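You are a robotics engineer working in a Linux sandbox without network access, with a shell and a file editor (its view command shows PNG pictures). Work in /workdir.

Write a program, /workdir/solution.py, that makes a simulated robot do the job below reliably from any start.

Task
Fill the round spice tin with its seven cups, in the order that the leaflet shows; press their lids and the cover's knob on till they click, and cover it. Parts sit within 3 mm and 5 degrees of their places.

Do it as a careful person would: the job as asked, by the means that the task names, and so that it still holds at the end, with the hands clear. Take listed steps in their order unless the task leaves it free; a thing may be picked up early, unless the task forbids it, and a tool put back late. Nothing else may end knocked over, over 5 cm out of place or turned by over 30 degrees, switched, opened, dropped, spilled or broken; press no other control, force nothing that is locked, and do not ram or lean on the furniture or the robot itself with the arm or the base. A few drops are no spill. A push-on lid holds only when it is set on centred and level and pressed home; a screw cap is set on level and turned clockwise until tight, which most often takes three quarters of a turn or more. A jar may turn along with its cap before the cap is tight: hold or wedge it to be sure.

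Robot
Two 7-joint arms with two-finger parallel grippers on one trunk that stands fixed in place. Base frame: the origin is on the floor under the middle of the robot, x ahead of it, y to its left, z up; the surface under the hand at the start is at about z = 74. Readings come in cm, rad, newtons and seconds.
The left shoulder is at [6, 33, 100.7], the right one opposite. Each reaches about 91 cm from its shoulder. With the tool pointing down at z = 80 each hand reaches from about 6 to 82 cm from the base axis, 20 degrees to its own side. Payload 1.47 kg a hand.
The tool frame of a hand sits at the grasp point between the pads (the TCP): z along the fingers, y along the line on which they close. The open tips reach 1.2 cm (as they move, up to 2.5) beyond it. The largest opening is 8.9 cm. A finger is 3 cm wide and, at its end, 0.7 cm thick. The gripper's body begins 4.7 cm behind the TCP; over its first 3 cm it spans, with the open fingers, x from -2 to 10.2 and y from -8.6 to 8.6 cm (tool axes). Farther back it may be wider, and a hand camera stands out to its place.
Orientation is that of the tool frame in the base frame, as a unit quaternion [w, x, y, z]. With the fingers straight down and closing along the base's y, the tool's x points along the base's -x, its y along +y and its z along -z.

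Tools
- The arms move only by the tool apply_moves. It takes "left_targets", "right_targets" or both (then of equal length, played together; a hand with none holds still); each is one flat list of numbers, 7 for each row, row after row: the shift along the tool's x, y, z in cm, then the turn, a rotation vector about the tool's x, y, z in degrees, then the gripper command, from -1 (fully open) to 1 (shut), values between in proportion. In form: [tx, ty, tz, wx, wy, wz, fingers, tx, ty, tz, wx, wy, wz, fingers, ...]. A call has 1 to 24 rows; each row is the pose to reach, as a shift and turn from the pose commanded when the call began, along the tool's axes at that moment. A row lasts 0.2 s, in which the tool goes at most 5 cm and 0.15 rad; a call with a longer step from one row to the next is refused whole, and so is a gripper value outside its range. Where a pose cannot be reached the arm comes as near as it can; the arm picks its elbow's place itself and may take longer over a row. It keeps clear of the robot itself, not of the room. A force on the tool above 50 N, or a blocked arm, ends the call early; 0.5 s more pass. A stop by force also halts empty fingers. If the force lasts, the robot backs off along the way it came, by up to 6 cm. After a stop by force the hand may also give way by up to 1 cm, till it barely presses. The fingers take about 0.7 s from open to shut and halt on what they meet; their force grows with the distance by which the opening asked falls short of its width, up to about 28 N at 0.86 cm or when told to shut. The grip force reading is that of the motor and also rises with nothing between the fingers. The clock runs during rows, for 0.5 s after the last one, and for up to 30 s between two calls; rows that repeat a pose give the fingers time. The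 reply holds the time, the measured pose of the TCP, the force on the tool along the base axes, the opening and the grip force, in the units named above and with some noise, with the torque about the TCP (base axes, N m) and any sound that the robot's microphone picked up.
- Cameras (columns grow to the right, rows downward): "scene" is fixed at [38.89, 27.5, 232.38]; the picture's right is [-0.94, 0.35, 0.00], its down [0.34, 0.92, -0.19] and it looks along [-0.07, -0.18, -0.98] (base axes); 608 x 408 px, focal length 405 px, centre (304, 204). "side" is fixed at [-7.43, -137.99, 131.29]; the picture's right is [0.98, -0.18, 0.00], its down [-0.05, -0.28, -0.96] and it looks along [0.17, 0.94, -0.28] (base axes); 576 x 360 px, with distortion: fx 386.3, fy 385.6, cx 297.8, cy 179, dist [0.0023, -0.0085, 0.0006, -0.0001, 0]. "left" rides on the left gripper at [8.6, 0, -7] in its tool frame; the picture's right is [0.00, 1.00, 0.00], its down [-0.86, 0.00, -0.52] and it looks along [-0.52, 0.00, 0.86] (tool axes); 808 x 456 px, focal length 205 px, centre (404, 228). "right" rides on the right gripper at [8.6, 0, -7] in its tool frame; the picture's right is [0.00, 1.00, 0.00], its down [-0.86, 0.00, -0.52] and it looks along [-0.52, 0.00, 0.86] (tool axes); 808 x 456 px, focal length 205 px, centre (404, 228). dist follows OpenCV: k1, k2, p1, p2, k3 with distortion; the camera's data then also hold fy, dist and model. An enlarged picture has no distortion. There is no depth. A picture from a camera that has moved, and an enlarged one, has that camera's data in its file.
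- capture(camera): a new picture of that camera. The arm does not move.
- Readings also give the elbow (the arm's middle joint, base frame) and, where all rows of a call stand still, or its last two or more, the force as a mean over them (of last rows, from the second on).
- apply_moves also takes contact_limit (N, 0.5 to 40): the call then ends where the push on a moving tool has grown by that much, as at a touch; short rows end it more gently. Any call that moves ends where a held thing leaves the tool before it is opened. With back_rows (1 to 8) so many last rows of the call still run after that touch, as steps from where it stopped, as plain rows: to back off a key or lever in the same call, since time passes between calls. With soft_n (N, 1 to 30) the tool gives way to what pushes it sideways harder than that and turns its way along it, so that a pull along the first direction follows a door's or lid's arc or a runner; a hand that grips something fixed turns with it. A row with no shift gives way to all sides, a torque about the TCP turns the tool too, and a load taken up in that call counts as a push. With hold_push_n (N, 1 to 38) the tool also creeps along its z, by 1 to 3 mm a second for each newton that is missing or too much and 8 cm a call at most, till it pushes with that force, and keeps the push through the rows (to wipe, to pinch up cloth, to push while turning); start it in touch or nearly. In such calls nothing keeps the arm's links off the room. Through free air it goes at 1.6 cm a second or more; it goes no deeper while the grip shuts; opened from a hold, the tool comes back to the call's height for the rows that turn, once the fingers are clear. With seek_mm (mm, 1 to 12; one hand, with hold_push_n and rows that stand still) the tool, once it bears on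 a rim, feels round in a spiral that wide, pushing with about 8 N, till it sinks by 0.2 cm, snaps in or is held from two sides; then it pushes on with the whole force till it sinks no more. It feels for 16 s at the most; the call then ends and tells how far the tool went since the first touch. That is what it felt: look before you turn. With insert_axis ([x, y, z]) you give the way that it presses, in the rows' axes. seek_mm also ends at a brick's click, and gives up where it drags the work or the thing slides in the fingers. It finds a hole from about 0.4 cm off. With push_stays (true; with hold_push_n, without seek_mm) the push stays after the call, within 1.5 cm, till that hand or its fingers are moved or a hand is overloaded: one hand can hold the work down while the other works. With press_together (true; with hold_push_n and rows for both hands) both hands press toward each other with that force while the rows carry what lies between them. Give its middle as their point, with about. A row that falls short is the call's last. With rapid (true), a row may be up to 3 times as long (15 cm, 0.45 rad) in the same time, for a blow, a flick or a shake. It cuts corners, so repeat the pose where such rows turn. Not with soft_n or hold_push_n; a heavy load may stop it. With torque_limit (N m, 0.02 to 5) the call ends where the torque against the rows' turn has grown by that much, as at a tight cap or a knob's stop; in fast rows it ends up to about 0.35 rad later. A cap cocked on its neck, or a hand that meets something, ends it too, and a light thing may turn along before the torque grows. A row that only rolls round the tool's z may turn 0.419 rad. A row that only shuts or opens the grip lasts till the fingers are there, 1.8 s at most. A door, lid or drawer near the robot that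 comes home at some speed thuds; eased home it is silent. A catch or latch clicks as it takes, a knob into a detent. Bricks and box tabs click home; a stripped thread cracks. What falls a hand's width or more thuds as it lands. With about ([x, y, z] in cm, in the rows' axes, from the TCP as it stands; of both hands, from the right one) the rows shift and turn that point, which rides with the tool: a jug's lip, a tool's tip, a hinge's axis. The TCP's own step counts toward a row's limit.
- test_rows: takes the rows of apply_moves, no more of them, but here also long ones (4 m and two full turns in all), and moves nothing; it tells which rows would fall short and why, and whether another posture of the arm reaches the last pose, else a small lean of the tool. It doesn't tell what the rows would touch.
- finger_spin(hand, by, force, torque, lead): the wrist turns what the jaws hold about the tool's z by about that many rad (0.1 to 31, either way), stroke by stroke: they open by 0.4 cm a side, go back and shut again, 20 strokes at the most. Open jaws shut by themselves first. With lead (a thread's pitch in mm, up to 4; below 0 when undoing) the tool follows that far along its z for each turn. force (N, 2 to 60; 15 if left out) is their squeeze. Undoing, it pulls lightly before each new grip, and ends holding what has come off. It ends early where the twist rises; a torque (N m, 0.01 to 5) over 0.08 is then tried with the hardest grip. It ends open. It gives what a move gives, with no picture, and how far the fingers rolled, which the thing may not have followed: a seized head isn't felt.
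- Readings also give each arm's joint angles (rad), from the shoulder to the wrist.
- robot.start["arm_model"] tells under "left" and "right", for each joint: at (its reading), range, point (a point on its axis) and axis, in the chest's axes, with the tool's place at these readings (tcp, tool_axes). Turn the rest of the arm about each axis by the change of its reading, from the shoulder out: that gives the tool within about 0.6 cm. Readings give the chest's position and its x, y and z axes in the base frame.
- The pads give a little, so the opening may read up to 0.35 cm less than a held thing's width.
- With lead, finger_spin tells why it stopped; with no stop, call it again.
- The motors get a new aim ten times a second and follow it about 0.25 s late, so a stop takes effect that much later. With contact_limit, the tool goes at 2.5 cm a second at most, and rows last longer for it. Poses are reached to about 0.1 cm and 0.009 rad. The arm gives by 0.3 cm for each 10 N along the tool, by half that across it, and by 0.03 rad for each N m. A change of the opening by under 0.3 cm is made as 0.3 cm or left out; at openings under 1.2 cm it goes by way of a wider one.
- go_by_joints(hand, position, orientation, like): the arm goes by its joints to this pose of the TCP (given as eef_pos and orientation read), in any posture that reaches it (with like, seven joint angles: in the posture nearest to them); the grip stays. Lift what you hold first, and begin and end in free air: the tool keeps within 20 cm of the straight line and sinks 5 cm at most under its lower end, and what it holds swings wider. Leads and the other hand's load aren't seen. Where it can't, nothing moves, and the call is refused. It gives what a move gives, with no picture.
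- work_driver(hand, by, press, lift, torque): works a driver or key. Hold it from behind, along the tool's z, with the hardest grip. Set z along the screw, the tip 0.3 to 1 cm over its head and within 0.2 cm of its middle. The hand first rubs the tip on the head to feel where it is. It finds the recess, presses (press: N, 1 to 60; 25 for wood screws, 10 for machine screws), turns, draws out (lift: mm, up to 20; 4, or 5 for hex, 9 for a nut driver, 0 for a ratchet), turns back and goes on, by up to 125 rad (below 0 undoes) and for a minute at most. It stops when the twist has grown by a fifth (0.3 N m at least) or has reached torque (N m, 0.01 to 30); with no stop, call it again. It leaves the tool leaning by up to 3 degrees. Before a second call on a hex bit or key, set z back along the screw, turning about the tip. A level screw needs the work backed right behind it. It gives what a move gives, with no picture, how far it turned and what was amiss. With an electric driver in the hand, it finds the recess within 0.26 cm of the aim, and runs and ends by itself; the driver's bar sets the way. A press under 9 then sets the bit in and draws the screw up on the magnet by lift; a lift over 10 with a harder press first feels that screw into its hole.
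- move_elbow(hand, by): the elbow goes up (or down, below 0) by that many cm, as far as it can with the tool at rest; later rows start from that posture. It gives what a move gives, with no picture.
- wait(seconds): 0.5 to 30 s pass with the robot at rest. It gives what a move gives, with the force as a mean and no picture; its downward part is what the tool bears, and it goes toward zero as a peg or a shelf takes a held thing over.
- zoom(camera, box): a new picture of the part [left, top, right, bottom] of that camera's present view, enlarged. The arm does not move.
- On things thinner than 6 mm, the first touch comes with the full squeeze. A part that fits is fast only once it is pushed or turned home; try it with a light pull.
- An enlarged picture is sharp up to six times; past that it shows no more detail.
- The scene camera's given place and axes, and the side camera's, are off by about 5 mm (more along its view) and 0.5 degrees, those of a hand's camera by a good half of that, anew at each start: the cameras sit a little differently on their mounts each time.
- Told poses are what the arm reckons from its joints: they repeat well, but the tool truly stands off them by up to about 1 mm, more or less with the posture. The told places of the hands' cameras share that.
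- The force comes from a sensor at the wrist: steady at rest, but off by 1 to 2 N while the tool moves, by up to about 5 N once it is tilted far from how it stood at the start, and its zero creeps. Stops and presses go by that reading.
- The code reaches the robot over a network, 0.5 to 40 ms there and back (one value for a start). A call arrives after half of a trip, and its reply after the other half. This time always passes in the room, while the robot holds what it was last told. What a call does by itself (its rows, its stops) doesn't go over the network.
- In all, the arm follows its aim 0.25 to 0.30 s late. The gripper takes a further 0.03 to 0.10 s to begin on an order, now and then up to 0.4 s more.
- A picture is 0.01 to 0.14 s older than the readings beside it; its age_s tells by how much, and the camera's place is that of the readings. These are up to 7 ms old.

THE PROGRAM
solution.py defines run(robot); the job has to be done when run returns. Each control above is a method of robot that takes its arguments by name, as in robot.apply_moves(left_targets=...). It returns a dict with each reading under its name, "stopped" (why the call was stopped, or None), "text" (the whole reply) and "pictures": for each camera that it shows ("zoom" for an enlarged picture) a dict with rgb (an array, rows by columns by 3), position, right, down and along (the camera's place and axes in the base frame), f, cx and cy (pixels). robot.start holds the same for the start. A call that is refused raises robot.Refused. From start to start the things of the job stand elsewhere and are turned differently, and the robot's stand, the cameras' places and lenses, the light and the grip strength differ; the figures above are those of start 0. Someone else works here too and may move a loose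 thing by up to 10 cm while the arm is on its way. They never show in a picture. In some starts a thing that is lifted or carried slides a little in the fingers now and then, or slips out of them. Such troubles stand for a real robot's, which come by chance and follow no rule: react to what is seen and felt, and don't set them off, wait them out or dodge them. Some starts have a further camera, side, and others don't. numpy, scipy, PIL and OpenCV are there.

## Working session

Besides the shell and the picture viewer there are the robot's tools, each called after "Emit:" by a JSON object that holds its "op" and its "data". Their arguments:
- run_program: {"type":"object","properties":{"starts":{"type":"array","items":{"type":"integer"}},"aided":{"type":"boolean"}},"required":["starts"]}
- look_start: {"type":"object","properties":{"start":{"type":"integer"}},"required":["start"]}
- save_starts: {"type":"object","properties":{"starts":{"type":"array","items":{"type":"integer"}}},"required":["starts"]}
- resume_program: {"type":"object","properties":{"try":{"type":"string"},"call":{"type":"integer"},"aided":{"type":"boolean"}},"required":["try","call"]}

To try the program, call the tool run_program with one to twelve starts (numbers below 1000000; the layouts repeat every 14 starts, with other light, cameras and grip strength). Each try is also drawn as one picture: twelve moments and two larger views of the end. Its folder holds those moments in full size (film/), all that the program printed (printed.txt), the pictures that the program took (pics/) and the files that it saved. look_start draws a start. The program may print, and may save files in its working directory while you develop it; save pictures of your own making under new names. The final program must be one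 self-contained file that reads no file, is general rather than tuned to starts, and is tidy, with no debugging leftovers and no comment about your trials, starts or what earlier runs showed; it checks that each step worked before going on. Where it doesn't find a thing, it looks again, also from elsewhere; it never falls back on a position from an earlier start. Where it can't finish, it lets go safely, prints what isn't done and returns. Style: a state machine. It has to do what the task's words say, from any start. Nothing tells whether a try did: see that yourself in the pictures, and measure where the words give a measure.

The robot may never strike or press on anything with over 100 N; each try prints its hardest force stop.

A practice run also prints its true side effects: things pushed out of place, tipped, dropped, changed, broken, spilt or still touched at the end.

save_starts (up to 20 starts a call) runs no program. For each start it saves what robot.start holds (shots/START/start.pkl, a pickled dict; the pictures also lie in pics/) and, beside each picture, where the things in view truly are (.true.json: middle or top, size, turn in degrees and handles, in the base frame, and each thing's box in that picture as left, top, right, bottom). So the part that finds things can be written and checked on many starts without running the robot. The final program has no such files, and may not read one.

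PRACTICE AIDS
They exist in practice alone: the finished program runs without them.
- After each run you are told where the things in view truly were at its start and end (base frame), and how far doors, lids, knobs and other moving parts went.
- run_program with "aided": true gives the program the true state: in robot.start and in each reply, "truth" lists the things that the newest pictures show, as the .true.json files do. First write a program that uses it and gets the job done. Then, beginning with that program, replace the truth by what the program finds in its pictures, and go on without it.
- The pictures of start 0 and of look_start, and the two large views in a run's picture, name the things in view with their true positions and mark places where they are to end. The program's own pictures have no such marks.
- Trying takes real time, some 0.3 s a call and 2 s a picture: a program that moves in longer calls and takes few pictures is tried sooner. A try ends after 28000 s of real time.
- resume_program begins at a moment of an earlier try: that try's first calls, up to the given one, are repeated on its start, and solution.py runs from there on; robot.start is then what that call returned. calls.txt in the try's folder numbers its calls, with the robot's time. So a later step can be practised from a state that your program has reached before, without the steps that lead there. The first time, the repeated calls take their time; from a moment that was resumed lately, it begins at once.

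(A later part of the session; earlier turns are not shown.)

View /workdir/tmp/a.png

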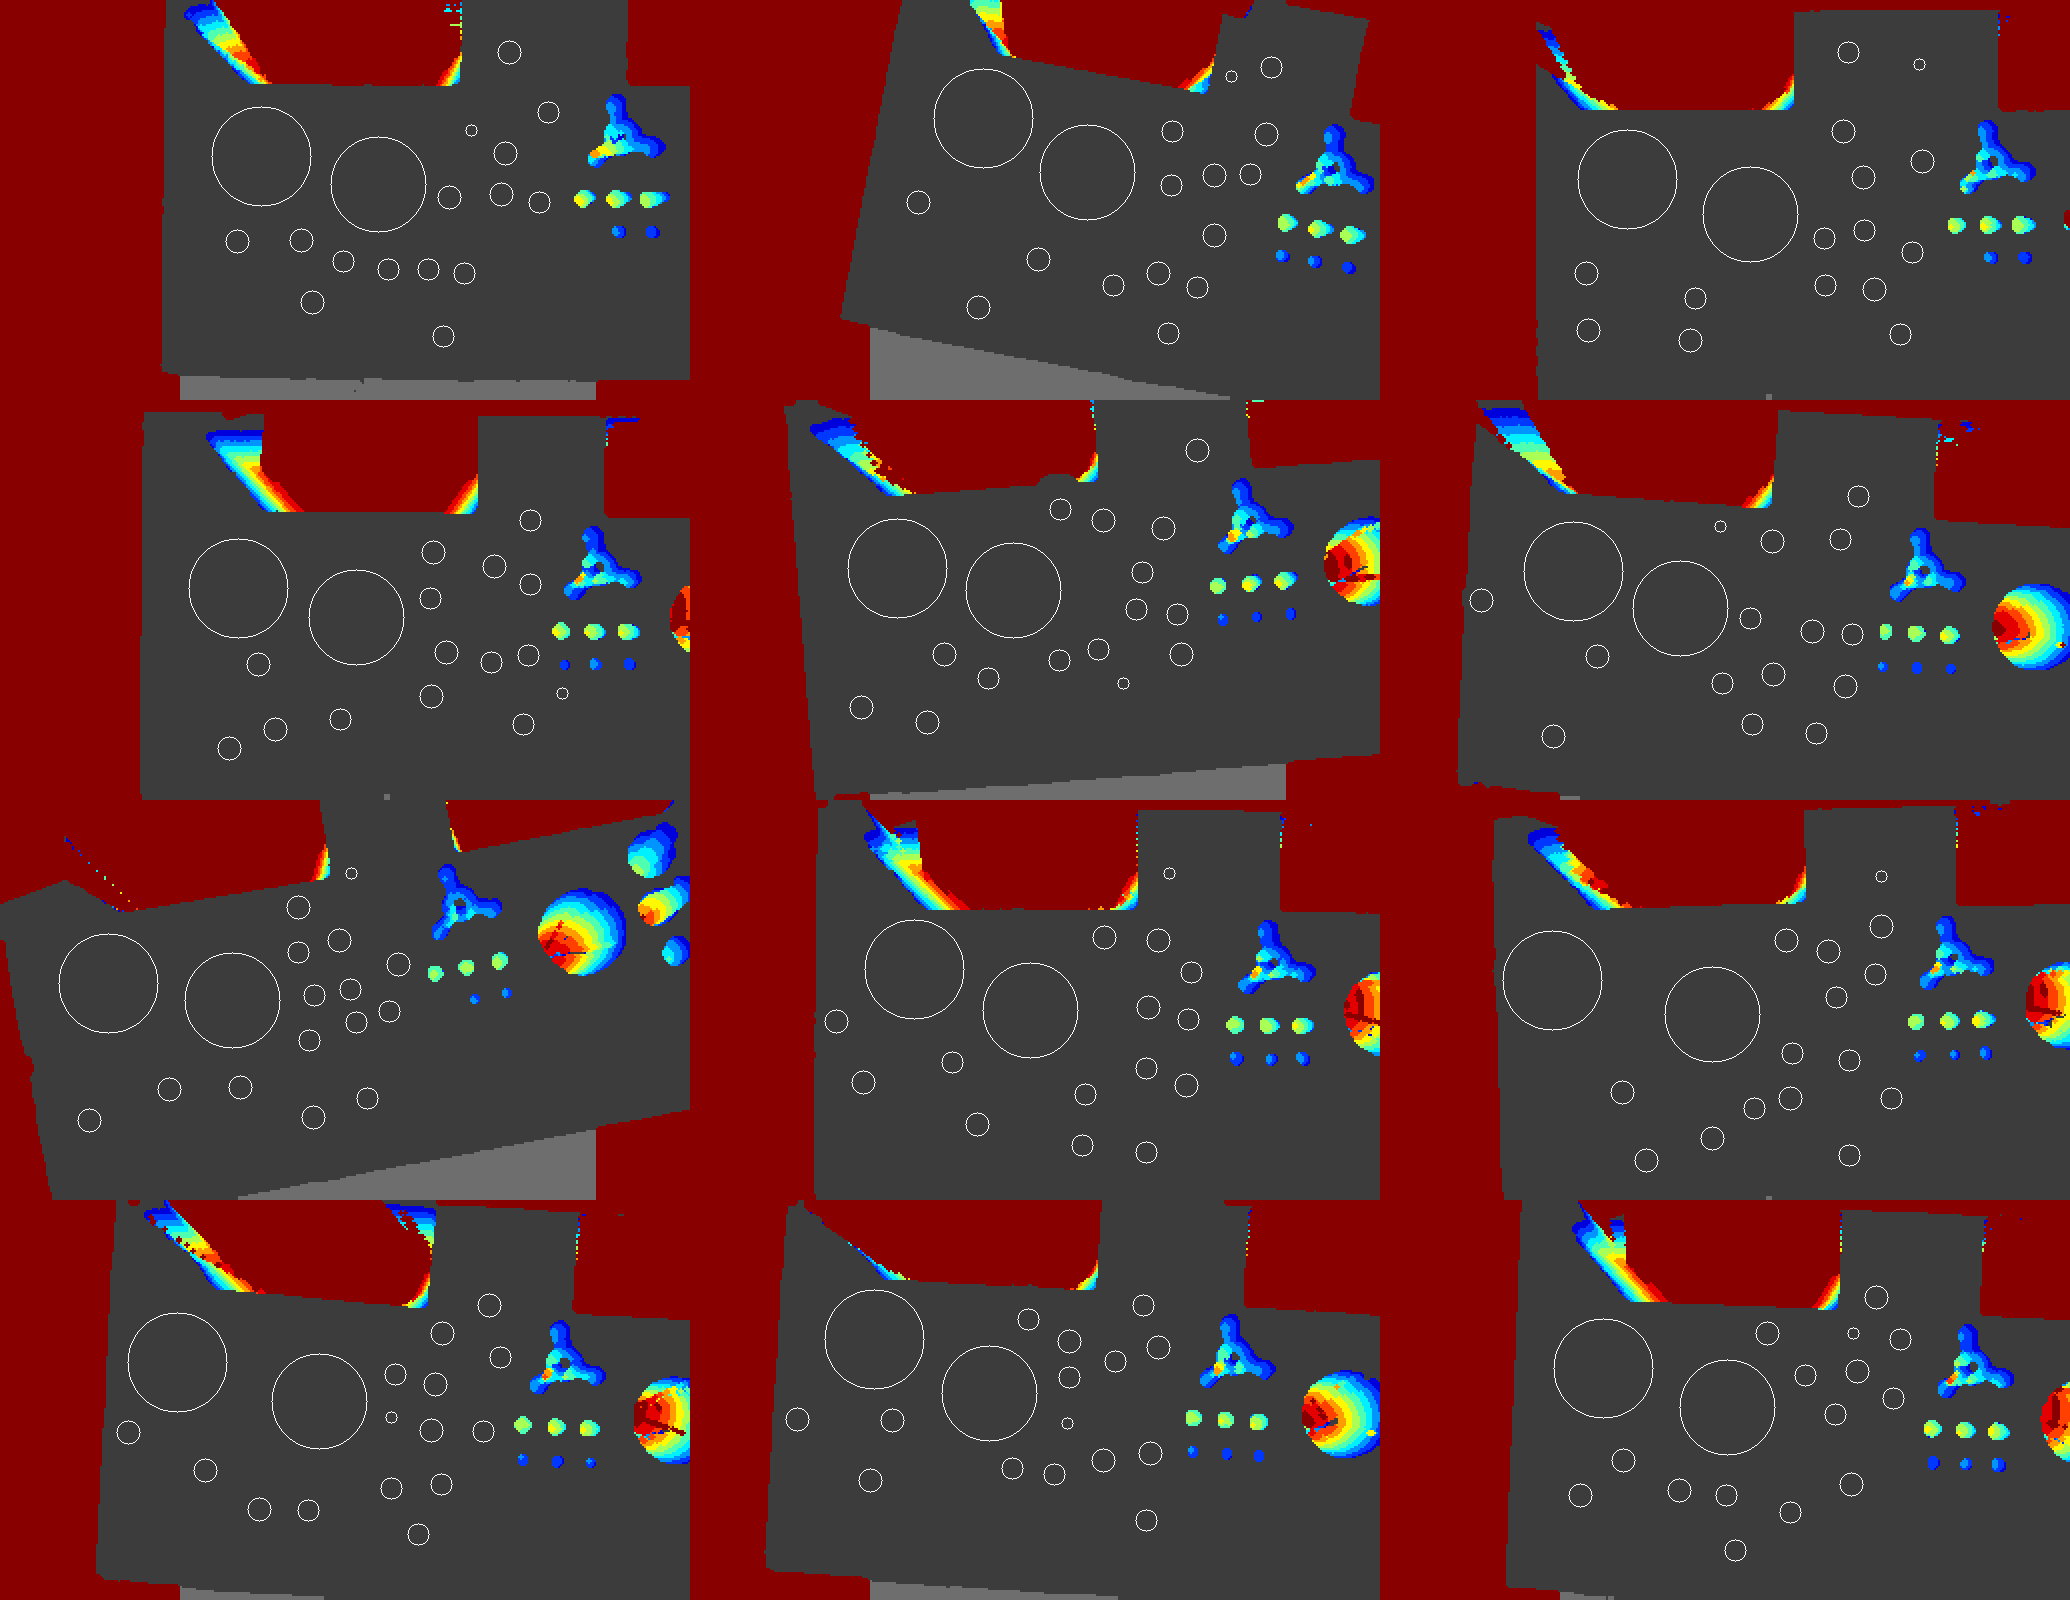

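```bash
cd /workdir; ls; ls src tmp data runs; wc -l src/*; cat src/p1_head.py src/p2_chain.py src/p3_arm.py
```

```text
data
exp.py
kinlib.py
lib0.py
lib1.py
pics
runs
shots
solution.py
src
start0
tmp
vis0.py
data:
cal0.pkl
cal1.pkl
cal10.pkl
cal11.pkl
cal12.pkl
cal13.pkl
cal2.pkl
cal3.pkl
cal4.pkl
cal5.pkl
cal6.pkl
cal7.pkl
cal8.pkl
cal9.pkl
survey0.pkl
survey1.pkl
survey10.pkl
survey11.pkl
survey12.pkl
survey13.pkl
survey2.pkl
survey3.pkl
survey4.pkl
survey5.pkl
survey6.pkl
survey7.pkl
survey8.pkl
survey9.pkl
things0.pkl
things1.pkl
things10.pkl
things11.pkl
things12.pkl
things13.pkl
things2.pkl
things3.pkl
things4.pkl
things5.pkl
things6.pkl
things7.pkl
things8.pkl
things9.pkl
truth.pkl

runs:
002_start0
003_start0
004_start0
005_start0
006_start0
007_start0
007_start1
007_start2
007_start3
007_start4
007_start5
007_start6
008_start0
009_start0
009_start2
010_start1
010_start10
010_start11
010_start12
010_start13
010_start3
010_start4
010_start5
010_start6
010_start7
010_start8
010_start9

src:
p1_head.py
p2_chain.py
p3_arm.py
p4_view.py
p5_scene.py
p6_plan.py

tmp:
a.png
b.png
cal0L.npy
common.py
d1.py
d2.py
d3.py
d4.py
d5.py
d6.py
g.png
g2.png
grid.py
ik.py
kin.py
kin2.py
m0.png
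m1.png
mont.py
o.txt
r79.png
r80.png
r81.png
t1.py
t2.py
  114 src/p1_head.py
   90 src/p2_chain.py
   63 src/p3_arm.py
  154 src/p4_view.py
  170 src/p5_scene.py
  139 src/p6_plan.py
  730 total
"""Fill the spice tin as its leaflet shows, press the lids and the knob home, and cover the tin.

Lengths are in cm, forces in N, and angles in degrees unless they are joint angles.
"""
from collections import namedtuple
from dataclasses import dataclass

import cv2
import numpy as np
from scipy.ndimage import gaussian_filter1d
from scipy.optimize import least_squares, linear_sum_assignment
from scipy.spatial.transform import Rotation

TABLE = 74.0
WORK_AREA = np.array([[22.0, -60.0], [102.0, 78.0]])
MOUNT_SPREAD = np.array([0.3, 0.3, 0.3, 0.006, 0.006, 0.006])
UP = np.array([0.0, 0.0, 1.0])
FULLY_OPEN = 8.88

# The tint of each spice: brightness, red over green and blue over green, as logarithms against the table's.
SPICES = {
    "turmeric": (0.1, 0.43, -1.44),
    "mustard": (-0.6, 0.19, 0.08),
    "urad": (0.7, 0.14, -0.07),
    "chilli": (-0.25, 1.27, -0.12),
    "cumin": (-0.1, 0.38, -0.37),
    "cardamom": (0.05, -0.12, -0.56),
    "masoor": (0.15, 0.77, -0.54),
}
TINTS = {"table": (-0.1, 0.0, 0.0), "white": (0.8, 0.11, 0.02), "black": (-0.4, 0.1, 0.06), **SPICES}

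# The circle by which each kind of thing is found: its radius, its height over the thing's foot,
# and whether the picture grows brighter (1), darker (-1) or either (0) on crossing it outward.
Ring = namedtuple("Ring", "radius height contrast")
RINGS = {
    "cup": Ring(2.27, 3.92, 0),
    "lid": Ring(1.9, 0.95, 1),
    "knob": Ring(1.4, 2.6, 0),
    "cover": Ring(9.85, 1.15, -1),
    "tin": Ring(9.65, 6.55, -1),
}
WELL = Ring(2.5, 2.1, 0)
WELL_PITCH = 6.18

# The leaflet: turmeric goes in the middle, then the others go round it clockwise from the back left.
# Each has the bearing of its well from the middle of the tin.
LEAFLET = {"turmeric": None, "mustard": 30, "urad": -30, "chilli": -90, "cumin": -150, "cardamom": 150, "masoor": 90}

# Each kind as upright cylinders (radius, top).
BODIES = {
    "cup": [(2.3, 4.0)],
    "lid": [(2.55, 0.95), (0.65, 2.0)],
    "knob": [(1.4, 2.7)],
    "cover": [(10.1, 1.35), (0.4, 2.3)],
    "tin": [(9.65, 2.1)],
}

# How each kind is held: its width there, the room added for the open fingers, the height that no corner of a
# finger may pass, and the lowest and highest that the finger tips may be at its axis. Heights are over its foot.
Hold = namedtuple("Hold", "width room floor low high")
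HOLDS = {
    "cup": Hold(4.6, 1.1, 1.5, 2.5, 2.6),
    "lid": Hold(1.3, 1.4, 1.05, 1.05, 1.3),
    "knob": Hold(2.8, 1.4, 0.4, 0.9, 1.3),
    "cover": Hold(2.8, 1.4, 1.75, 2.0, 2.6),
}

# How each kind goes on what takes it: the heights of its foot, over the other's, where it begins to enter
# and where it is home, and whether it clicks.
Fit = namedtuple("Fit", "entry home clicks")
FITS = {
    "cup": Fit(2.1, 0.4, False),
    "lid": Fit(4.0, 3.3, True),
    "knob": Fit(2.3, 1.35, True),
    "cover": Fit(6.55, 5.5, False),
}
CARRY_HEIGHT = TABLE + 12.5
RELEASE_ROOM = 0.6


class Trouble(Exception):
    """A step did not go as it should."""


def unit(angle):
    """Level unit vectors (x, y) for directions in degrees."""
    angle = np.radians(angle)
    return np.stack([np.cos(angle), np.sin(angle)], -1)


def bearing(vector):
    return np.degrees(np.arctan2(vector[..., 1], vector[..., 0]))


def wrap(angle, period=360.0):
    return (angle + period / 2) % period - period / 2


def length(vector):
    return np.linalg.norm(vector, axis=-1)


def at_height(xy, z):
    xy = np.asarray(xy, float)[..., :2]
    return np.concatenate([xy, np.broadcast_to(z, xy.shape[:-1])[..., None]], -1)


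def attitude(yaw, lean):
    """Tool axes: the camera stands out toward yaw, and the fingers lean that way from straight down."""
    yaw, lean = np.broadcast_arrays(np.radians(yaw), np.radians(lean))
    cy, sy, cl, sl = np.cos(yaw), np.sin(yaw), np.cos(lean), np.sin(lean)
    rows = [[cy * cl, sy, cy * sl], [sy * cl, -cy, sy * sl], [sl, 0 * sl, -cl]]
    return np.moveaxis(np.array(rows), (0, 1), (-2, -1))


# ---------------------------------------------------------------------------------------------
# The arms

class Chain:
    """The kinematics of one arm. Its postures keep the elbow turned in, away from what is beside the robot."""

    def __init__(self, start, side):
        model = start["arm_model"][side]
        origin, chest = np.array(start["chest position"]), np.array(start["chest axes"])
        self.side = 1 if side == "left" else -1
        self.rest = np.array(model["at"])
        self.limits = np.array(model["range"]) + [0.12, -0.12]
        self.points = origin + np.array(model["point"]) @ chest
        self.axes = np.array(model["axis"]) @ chest
        self.axes /= length(self.axes)[:, None]
        self.tcp = origin + np.array(model["tcp"]) @ chest
        self.tool = (np.array(model["tool_axes"]) @ chest).T
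        self.shoulder = self.points[1]

    def heading(self, point):
        return bearing(np.asarray(point)[..., :2] - self.shoulder[:2])

    def reach(self, point):
        return length(np.asarray(point)[..., :2] - self.shoulder[:2])

    def forward(self, joints):
        """For rows of joint angles: the TCP, the tool's axes, and each joint's point and axis."""
        count = len(joints)
        rot, shift = np.tile(np.eye(3), (count, 1, 1)), np.zeros((count, 3))
        points, axes = np.zeros((2, count, 7, 3))
        for i in range(7):
            points[:, i], axes[:, i] = rot @ self.points[i] + shift, rot @ self.axes[i]
            turn = Rotation.from_rotvec(axes[:, i] * (joints[:, [i]] - self.rest[i])).as_matrix()
            rot = turn @ rot
            shift = np.einsum("nij,nj->ni", turn, shift - points[:, i]) + points[:, i]
        return rot @ self.tcp + shift, rot @ self.tool, points, axes

    def solve(self, poses):
        """For rows of poses (x, y, z, yaw, lean): the joint angles, and whether they reach the pose with ease."""
        poses = np.atleast_2d(poses)
        pos, rot = poses[:, :3], attitude(poses[:, 3], poses[:, 4])
        heading = self.heading(pos)
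        joints = np.tile([-1.5, -0.55, 1.6, 1.6, 0.5, 1.0, 0.0], (len(poses), 1))
        joints[:, 0] -= self.side * np.radians(heading)
        joints[:, 6] += self.side * np.radians(wrap(poses[:, 3] - heading))
        jac = np.zeros((len(poses), 14, 7))
        for _ in range(24):
            tcp, tool, points, axes = self.forward(joints)
            miss = np.c_[(pos - tcp) / 50, Rotation.from_matrix(rot @ tool.transpose(0, 2, 1)).as_rotvec()]
            jac[:, :6] = np.concatenate([np.cross(axes, tcp[:, None] - points) / 50, axes], 2).transpose(0, 2, 1)
            swivel = 0.02 * (0.45 * self.side - axes[:, 3, 2])
            jac[:, 6, :3] = 0.02 * np.cross(axes[:, :3], axes[:, [3]])[..., 2]
            excess = np.clip(joints, *(self.limits + [0.15, -0.15]).T) - joints
            weight = 0.03 * (excess != 0) + [0, 0, 0, 0, 0.004, 0, 0]
            excess[:, 4] = -joints[:, 4]
            jac[:, 7:] = weight[:, None] * np.eye(7)
            gradient = np.einsum("nij,ni->nj", jac, np.c_[miss, swivel, weight * excess])
            step = np.linalg.solve(jac.transpose(0, 2, 1) @ jac + 1e-4 * np.eye(7), gradient[..., None])[..., 0]
            joints += step / np.maximum(1, length(step) / 0.4)[:, None]
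        within = ((joints > self.limits[:, 0]) & (joints < self.limits[:, 1])).all(1)
        return joints, within & (length(miss) < 0.004) & (joints[:, 3] > 0.62)

    def line(self, poses):
        """Close-set poses along straight lines through the given ones; the wrist rolls within its range."""
        poses = np.array(poses, float)
        heading = self.heading(poses)
        poses[:, 3] = heading + wrap(poses[:, 3] - heading)
        legs = [poses[:1]]
        for a, b in zip(poses, poses[1:]):
            count = int(max(length(b[:3] - a[:3]) / 2.5, length(b[3:] - a[3:]) / 12)) + 1
            legs.append(np.linspace(a, b, count + 1)[1:])
        return np.vstack(legs)

    def stages(self, poses, joints):
        """The poses to stop at so that moves by the joints keep the tool on the path and level."""
        rot = attitude(poses[:, 3], poses[:, 4])
        stops = [0]
        while stops[-1] < len(poses) - 1:
            first = stops[-1]
            for last in range(len(poses) - 1, first, -1):
                tcp, tool, _, _ = self.forward(np.linspace(joints[first], joints[last], 9))
                fine = np.linspace(first, last, 60)
                path = np.column_stack([np.interp(fine, np.arange(len(poses)), v) for v in np.c_[poses[:, :3], rot[:, 2]].T])
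                stray = np.maximum(length(tcp[:, None] - path[:, :3]) / 1.5, length(tool[:, None, 2] - path[:, 3:]) / 0.06)
                if stray.min(1).max() < 1:
                    break
            stops.append(last)
        return stops[1:]


class Arm(Chain):
    """One arm with its gripper and camera. A pose is (x, y, z, yaw, lean)."""

    def __init__(self, robot, side):
        super().__init__(robot.start, side)
        self.robot, self.name = robot, side
        self.mount_error, self.table_tint = np.zeros(6), None
        self.rest_pose = np.array([28, 33 * self.side, 106, 0, 0])
        self.read(robot.start)
        self.opening = self.width
        self.aim, self.aim_rot = self.pos, self.rot
        self.yaw, self.lean = float(bearing(self.rot[:2, 1]) + 90), 0.0

    @property
    def pose(self):
        return np.r_[self.aim, self.yaw, self.lean]

    def read(self, reply):
        w, x, y, z = reply[self.name + "_orientation"]
        self.pos, self.rot = np.array(reply[self.name + "_eef_pos"]), Rotation.from_quat([x, y, z, w]).as_matrix()
        self.force = np.array(reply[self.name + "_ft_force"])
        self.width = reply[self.name + "_grip_width"]
        self.joints = np.array(reply[self.name + "_joint angles"])

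    def settle(self, reply):
        """Take in a reply. After a stop the robot's aim is the pose that it got to."""
        self.read(reply)
        if reply["stopped"] or "out of reach" in reply["text"]:
            self.aim, self.aim_rot = self.pos, self.rot
            return False
        return True

    def follow(self, poses):
        """Travel through free air along close-set poses."""
        joints, _ = self.solve(poses)
        joints[0] = self.joints
        for stop in self.stages(poses, joints):
            pos, (yaw, lean) = poses[stop, :3], poses[stop, 3:]
            x, y, z, w = Rotation.from_matrix(attitude(yaw, lean)).as_quat()
            try:
                reply = self.robot.go_by_joints(hand=self.name, position=pos.tolist(), orientation=[w, x, y, z],
                                                like=joints[stop].tolist())
            except self.robot.Refused as refusal:
                raise Trouble(f"the {self.name} arm cannot go there: {refusal}")
            self.aim, self.aim_rot, self.yaw, self.lean = pos, attitude(yaw, lean), yaw, lean
            if not self.settle(reply):
                raise Trouble(f"the {self.name} arm was stopped on its way: {reply['stopped']}")
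            LOG.append((self.name, poses[stop].round(1), (self.joints - joints[stop]).round(2), (self.pos - pos).round(2)))

    def move(self, pos=None, opening=None, step=3.0, rest=0, **options):
        """Move in a straight line with the attitude kept. Returns whether the move ran to its end."""
        pos = self.aim if pos is None else np.array(pos, float)
        self.opening = self.opening if opening is None else opening
        rot = attitude(self.yaw, self.lean)
        change = np.r_[(pos - self.aim) @ self.aim_rot, Rotation.from_matrix(self.aim_rot.T @ rot).as_rotvec(degrees=True)]
        count = int(min(24 - rest, max(length(change[:3]) / step, length(change[3:]) / 6) + 1))
        shares = np.minimum(1, np.arange(1, count + rest + 1) / count)
        rows = np.c_[shares[:, None] * change, np.full(len(shares), np.clip(1 - 2 * self.opening / FULLY_OPEN, -1, 1))]
        self.reply = self.robot.apply_moves(**{self.name + "_targets": rows.ravel().tolist()}, **options)
        self.aim, self.aim_rot = pos, rot
        return self.settle(self.reply)
```

```bash
cd /workdir; cat src/p4_view.py src/p5_scene.py
```

```text
# ---------------------------------------------------------------------------------------------
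# Pictures

def circle(centre, radius, count=72):
    """Points on level circles round a centre (x, y, z); the last two axes are (angle, xyz)."""
    spokes = at_height(unit(np.arange(count) * 360 / count), 0.0)
    return np.asarray(centre)[..., None, :] + np.asarray(radius)[..., None, None] * spokes


def level_grid(low, high, cell, z):
    x, y = np.meshgrid(np.arange(low[0], high[0], cell), np.arange(low[1], high[1], cell), indexing="ij")
    return at_height(np.stack([x, y], -1), z)


def likeness(tints, name):
    """How like the named tint these are: 0 to 1."""
    tint = np.array(TINTS[name])
    spread = np.r_[0.5, [0.055 + 0.12 * length(tint[1:])] * 2]
    return np.exp(-0.5 * (((tints - tint) / spread) ** 2).sum(-1) ** 2 / 2)


class Sighting(namedtuple("Sighting", "kind name pixel score view")):
    """A thing on the table as one picture shows it."""

    @property
    def xy(self):
        return self.view.cast(self.pixel, TABLE + RINGS[self.kind].height)[:2]


class View:
    """A hand camera's picture. Its place takes in what is known of the error of the camera's mount."""

    def __init__(self, picture, arm):
        self.arm = arm
        self.told_place = np.array(picture["position"])
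        self.told_axes = np.array([picture["right"], picture["down"], picture["along"]]).T
        self.focal, self.centre = picture["f"], np.array([picture["cx"], picture["cy"]]) - 0.5
        self.colour = np.log(cv2.GaussianBlur(np.float32(picture["rgb"]), (0, 0), 0.7) + 8)
        self.size = np.array(self.colour.shape[1::-1])
        red, green, blue = cv2.split(self.colour)
        chroma = cv2.GaussianBlur(cv2.merge([red - green, blue - green]), (0, 0), 1.3)
        self.tints = np.dstack([self.colour.mean(2), chroma])

    def frame(self):
        error = self.arm.mount_error
        return self.told_place + self.told_axes @ error[:3], self.told_axes @ cv2.Rodrigues(error[3:])[0]

    def project(self, points):
        place, axes = self.frame()
        local = (points - place) @ axes
        return self.centre + self.focal * local[..., :2] / np.maximum(local[..., 2:], 0.01)

    def cast(self, pixels, z):
        """Where the rays of these pixels meet the level z."""
        place, axes = self.frame()
        rays = at_height((pixels - self.centre) / self.focal, 1.0) @ axes.T
        return place + rays * ((z - place[2]) / np.minimum(rays[..., 2], -0.01))[..., None]

    def shows(self, points, margin=3):
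        pixels = self.project(points)
        return ((pixels > margin) & (pixels < self.size - margin)).all(-1)

    def sample(self, points, image):
        """The image's values at a two-dimensional array of points."""
        pixels = np.clip(self.project(points), -10, 2000).astype(np.float32)
        return cv2.remap(image, pixels, None, cv2.INTER_LINEAR, borderMode=cv2.BORDER_REPLICATE)

    def tint(self, centre, radii):
        """The tints, against the table's, on circles round a point: (radius, angle, tint)."""
        return self.sample(circle(centre, np.array(radii), 36), self.tints) - self.arm.table_tint

    def round_spots(self, ring, low, high):
        """The points between two corners round which the picture's edges run in a circle like this ring."""
        cell = 0.15 if ring.radius < 5 else 0.3
        z = TABLE + ring.height
        corners = self.cast(self.size * [[0, 0], [0, 1], [1, 0], [1, 1]], z)[:, :2]
        low = np.maximum(low, corners.min(0)) - ring.radius
        high = np.minimum(high, corners.max(0)) + ring.radius
        if (high - low).min() < 2 * ring.radius:
            return []
        grid = level_grid(low, high, cell, z)
        colour = self.sample(grid, self.colour)
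        dx, dy = (cv2.Sobel(colour, cv2.CV_32F, *order, scale=1 / 8) for order in ((0, 1), (1, 0)))
        xx, yy, xy = (cv2.GaussianBlur(t.mean(2), (0, 0), 0.8) for t in (dx * dx, dy * dy, dx * dy))
        weight = np.float32(self.shows(grid)) / (xx + yy + 0.035 ** 2)
        span = np.arange(-int(ring.radius / cell) - 3, int(ring.radius / cell) + 4)
        spokes = span[:, None] + 1j * span
        band = np.exp(-0.5 * ((abs(spokes) - ring.radius / cell) / 0.8) ** 2)
        kernel = band / band.sum() * np.exp(2j * np.angle(spokes))
        roundness = (cv2.filter2D((xx - yy) * weight, -1, np.float32(kernel.real))
                     + cv2.filter2D(2 * xy * weight, -1, np.float32(kernel.imag)))
        return grid[(roundness > 0.35) & (roundness == cv2.dilate(roundness, np.ones((9, 9))))]

    def edge(self, centre, ring, band, count=72):
        """The pixels of the strongest edge within a band round a circle, spoke by spoke."""
        step = length(centre - self.told_place) / self.focal / 3
        points = circle(centre, ring.radius + np.arange(-band, band, step), count)
        slope = gaussian_filter1d(self.sample(points, self.colour), 2.5, axis=0, order=1, mode="nearest")
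        strength = ring.contrast * slope.mean(2) if ring.contrast else length(slope) / 1.7
        best = strength.argmax(0), np.arange(count)
        good = (best[0] > 1) & (best[0] < len(points) - 2) & (strength[best] > 0.008) & self.shows(points).all(0)
        return self.project(points[best][good])

    def outline(self, centre, ring):
        """How much of a circle lies on an edge that runs along it: 0 to 1."""
        points = circle(centre, ring.radius + np.array([-0.2, 0, 0.2]), 48)
        shades = self.sample(points, self.colour)
        across, along = length(np.diff(shades, axis=0)).max(0), length(shades[1] - np.roll(shades[1], 1, 0))
        return (across / (across + along + 0.15) * self.shows(points[1])).mean()

    def fit(self, centre, ring, bands=(0.45, 0.2)):
        """Refine a circle: its centre, its radius, and the share of it that lies on an edge."""
        circle_fit, z, share = np.r_[centre[:2], ring.radius], centre[2], 0.0
        for band in bands:
            points = self.cast(self.edge(np.r_[circle_fit[:2], z], ring._replace(radius=circle_fit[2]), band), z)[:, :2]
            if len(points) < 12:
                return centre, ring.radius, 0.0
            result = least_squares(lambda c: np.r_[length(points - c[:2]) - c[2], 0.2 * (c[2] - ring.radius)],
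                                   circle_fit, loss="cauchy", f_scale=band / 4, xtol=1e-4)
            circle_fit, share = result.x, (abs(result.fun[:-1]) < 0.1).sum() / 72
        return np.r_[circle_fit[:2], z], circle_fit[2], share

    def appraise(self, kind, centre):
        """What a round spot shows, if it is of this kind, and how much it looks the part: 0 to 1."""
        if kind == "cup":
            inside, outside = self.tint(centre, [0.5, 1.0, 1.4, 1.8]), self.tint(centre, [2.8, 3.0])
            scores = {name: likeness(inside, name).mean() - likeness(outside, name).mean() for name in SPICES}
            return max(scores.items(), key=lambda item: item[1])
        if kind == "lid":
            window, ring, outside = (likeness(self.tint(centre, r), "white") for r in ([1.5], [2.15], [3.4]))
            return kind, ring.mean() - 0.35 * window.mean() - 0.7 * outside.mean()
        if kind == "knob":
            inside, outside = self.tint(centre, [0.2, 0.6, 1.0]), self.tint(centre, [2.0])
            return kind, likeness(inside, "black").mean() * min(1, 1.6 * likeness(outside, "table").mean())
        inside = self.tint(centre, np.linspace(2, 8, 25))
        steel = ((inside[..., 0] > -0.1) & (abs(inside[..., 1] - 0.07) < 0.15)).mean()
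        plain = np.exp(-(np.abs(np.diff(inside[..., 0], axis=0)).mean() / 0.03) ** 2)
        return kind, steel * (plain if kind == "cover" else 1 - plain)

    def sightings(self, kinds, low=WORK_AREA[0], high=WORK_AREA[1]):
        """The things of these kinds that the picture shows on the table."""
        found = []
        for kind in kinds:
            ring = RINGS[kind]
            for spot in self.round_spots(ring, low, high):
                if self.appraise(kind, spot)[1] > 0.2:
                    centre, radius, share = self.fit(spot, ring)
                    name, score = self.appraise(kind, centre)
                    score *= min(1, 0.4 + share) * np.exp(-((radius - ring.radius) / 0.3) ** 2)
                    if score > 0.25:
                        found.append(Sighting(kind, name, self.project(centre), score, self))
        return found


# ---------------------------------------------------------------------------------------------
# What is on the table

def group(sightings, tolerance):
    """Sightings grouped by the thing that they show, as (score, sightings), the surest first."""
    groups = []
    for sighting in sorted(sightings, key=lambda s: -s.score):
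        for members in groups:
            if members[0].name == sighting.name and length(middle(members) - sighting.xy) < tolerance:
                if all(s.view is not sighting.view for s in members):
                    members.append(sighting)
                break
        else:
            groups.append([sighting])
    return sorted(((sum(s.score for s in members[:3]), members) for members in groups), key=lambda g: -g[0])


def middle(sightings):
    return np.average([s.xy for s in sightings], axis=0, weights=[s.score for s in sightings])


def choose(sightings, wanted, tolerance, least):
    """The surest groups of sightings that fit a list of names, with no two things in one place."""
    chosen, wanted = [], list(wanted)
    for score, members in group(sightings, tolerance):
        apart = all(length(middle(members) - middle(other)) > RINGS[members[0].kind].radius + RINGS[other[0].kind].radius
                    for other in chosen)
        if score > least and apart and members[0].name in wanted:
            wanted.remove(members[0].name)
            chosen.append(members)
    return chosen


def calibrate(arms, groups):
    """Find the errors of the cameras' mounts that make the sightings of each thing agree."""

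    def misfit(errors):
        for arm, error in zip(arms, errors.reshape(-1, 6)):
            arm.mount_error = error * MOUNT_SPREAD
        scatter = []
        for members in groups:
            places, weights = np.array([s.xy for s in members]), np.array([s.score for s in members])
            scatter.append((places - np.average(places, 0, weights)) * weights[:, None] / 0.05)
        return np.r_[np.vstack(scatter).ravel(), errors]

    result = least_squares(misfit, np.zeros(6 * len(arms)), loss="soft_l1")
    misfit(result.x)
    return result


@dataclass(eq=False)
class Thing:
    kind: str
    name: str
    foot: np.ndarray        # the middle of its underside
    base: "Thing" = None    # what it has been set on or in

    @property
    def xy(self):
        return self.foot[:2]


class Scene:
    """The things of the job, and a height map of everything else."""

    CELL = 0.4
    LEVELS = np.array([0, 1.5, 3, 4.5, 6, 7.5, 9, 10.5, 12, 14, 17])

    def __init__(self, things, views):
        self.things = things
        self.tin, self.cover = self.named("tin"), self.named("cover")
        self.tin_yaw = 0.0
        grid = level_grid(*WORK_AREA, self.CELL, TABLE)
        free = np.zeros((len(self.LEVELS), *grid.shape[:2]), bool)
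        for view in views:
            mask = self.open_table(view)
            for level, height in enumerate(self.LEVELS):
                points = grid + height * UP
                free[level] |= (view.sample(points, mask) > 200) & view.shows(points)
        bare = cv2.morphologyEx(np.uint8(free[0]), cv2.MORPH_CLOSE, np.ones((3, 3)))
        self.bare = self.CELL * cv2.distanceTransform(bare, cv2.DIST_L2, 5)
        before_table = np.cumsum(self.bare > 2, 0) == 0
        free[0] = (bare > 0) | before_table & (grid[..., 0] < 38) & (abs(grid[..., 1]) < 42)
        self.room = np.array([self.CELL * cv2.distanceTransform(np.uint8(layer), cv2.DIST_L2, 5) - self.CELL
                              for layer in np.logical_or.accumulate(free)])

    def named(self, name):
        return next(thing for thing in self.things if thing.name == name)

    def carried_by(self, base):
        return [thing for thing in self.things if thing.base is base]

    def open_table(self, view):
        """A mask of the picture: where it shows bare table or a thing of the job."""
        tints = cv2.GaussianBlur(view.tints, (0, 0), 1.2) - view.arm.table_tint
        table = (length(tints[..., 1:]) < 0.06) & (tints[..., 0] < 0.5) & (tints[..., 0] > -1.1)
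        mask = cv2.morphologyEx(np.uint8(table) * 255, cv2.MORPH_OPEN, np.ones((5, 5)))
        for thing in self.things:
            radius, top = BODIES[thing.kind][0][0] + 0.8, max(RINGS[thing.kind].height, BODIES[thing.kind][0][1])
            outline = circle(thing.foot + np.outer([0, top], UP), radius, 24).reshape(-1, 3)
            if view.shows(outline, -60).any():
                cv2.fillConvexPoly(mask, cv2.convexHull(np.int32(np.clip(view.project(outline), -5000, 5000))), 255)
        return mask

    def cells(self, points):
        index = np.int32((points[..., :2] - WORK_AREA[0]) / self.CELL + 0.5)
        return tuple(np.moveaxis(np.clip(index, 0, np.array(self.bare.shape) - 1), -1, 0))

    def clearance(self, points, radii, ignore=()):
        """For each set of balls (the last axis but one), the gap to the nearest obstacle."""
        z = points[..., 2] - radii
        level = np.maximum(np.searchsorted(self.LEVELS, z - TABLE - 0.3) - 1, 0)
        gap = self.room[(level, *self.cells(points))] - radii
        for thing in self.things:
            if thing in ignore:
                continue
            out, over = length(points[..., :2] - thing.xy), points[..., 2] - thing.foot[2]
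            faces = [(out - radius, over - top) for radius, top in BODIES[thing.kind]]
            if thing.kind == "tin":
                faces.append((abs(out - RINGS["tin"].radius + 0.1) - 0.1, over - RINGS["tin"].height))
            for beside, above in faces:
                apart = np.hypot(np.maximum(beside, 0), np.maximum(above, 0)) + np.minimum(np.maximum(beside, above), 0)
                gap = np.minimum(gap, apart - radii)
        return gap.min(-1)

    def well(self, spice, xy=None, yaw=None):
        xy, yaw = self.tin.xy if xy is None else xy, self.tin_yaw if yaw is None else yaw
        return xy if LEAFLET[spice] is None else xy + WELL_PITCH * unit(yaw + LEAFLET[spice])

    def seat(self, thing, base):
        """Where a thing's foot is when it is home on its base."""
        return np.r_[self.well(thing.name) if thing.kind == "cup" else base.xy, base.foot[2] + FITS[thing.kind].home]

    def shift(self, thing, xy):
        """Note a thing's new place; what it carries goes with it."""
        thing.foot = at_height(xy, thing.foot[2])
        for part in self.carried_by(thing):
            self.shift(part, self.seat(part, thing))

    def tin_circles(self):
        """For each spice, the circle that shows on top of its place: (spice, height, ring)."""
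        for spice in LEAFLET:
            cup = self.named(spice)
            top = (self.carried_by(cup) or [cup])[0]
            ring = RINGS[top.kind] if cup.base else WELL
            yield spice, (top.foot[2] if cup.base else TABLE) + ring.height, ring

    def measure_tin(self, view, xy):
        """Find the tin's place and turn from its rim and its wells. Returns whether the picture bore them out."""
        rim, _, share = view.fit(at_height(xy, TABLE + RINGS["tin"].height), RINGS["tin"], (0.8, 0.3))
        if share < 0.3:
            return False
        circles, yaws = list(self.tin_circles()), self.tin_yaw + np.arange(-30, 30, 1.5)
        match = [sum(view.outline(at_height(self.well(spice, rim[:2], yaw), z), ring) for spice, z, ring in circles)
                 for yaw in yaws]
        yaw = yaws[np.argmax(match)]
        for band in (0.35, 0.25):
            edges = {spice: (view.cast(view.edge(at_height(self.well(spice, rim[:2], yaw), z), ring, band), z)[:, :2], ring)
                     for spice, z, ring in circles}
            result = least_squares(lambda a: np.concatenate([length(points - self.well(spice, rim[:2], a[0])) - ring.radius
                                                             for spice, (points, ring) in edges.items()] + [[0.0]]),
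                                   [yaw], loss="cauchy", f_scale=0.1)
            yaw = result.x[0]
        if (abs(result.fun) < 0.15).sum() < 80:
            return False
        self.tin_yaw = yaw
        self.shift(self.tin, rim)
        return True
```

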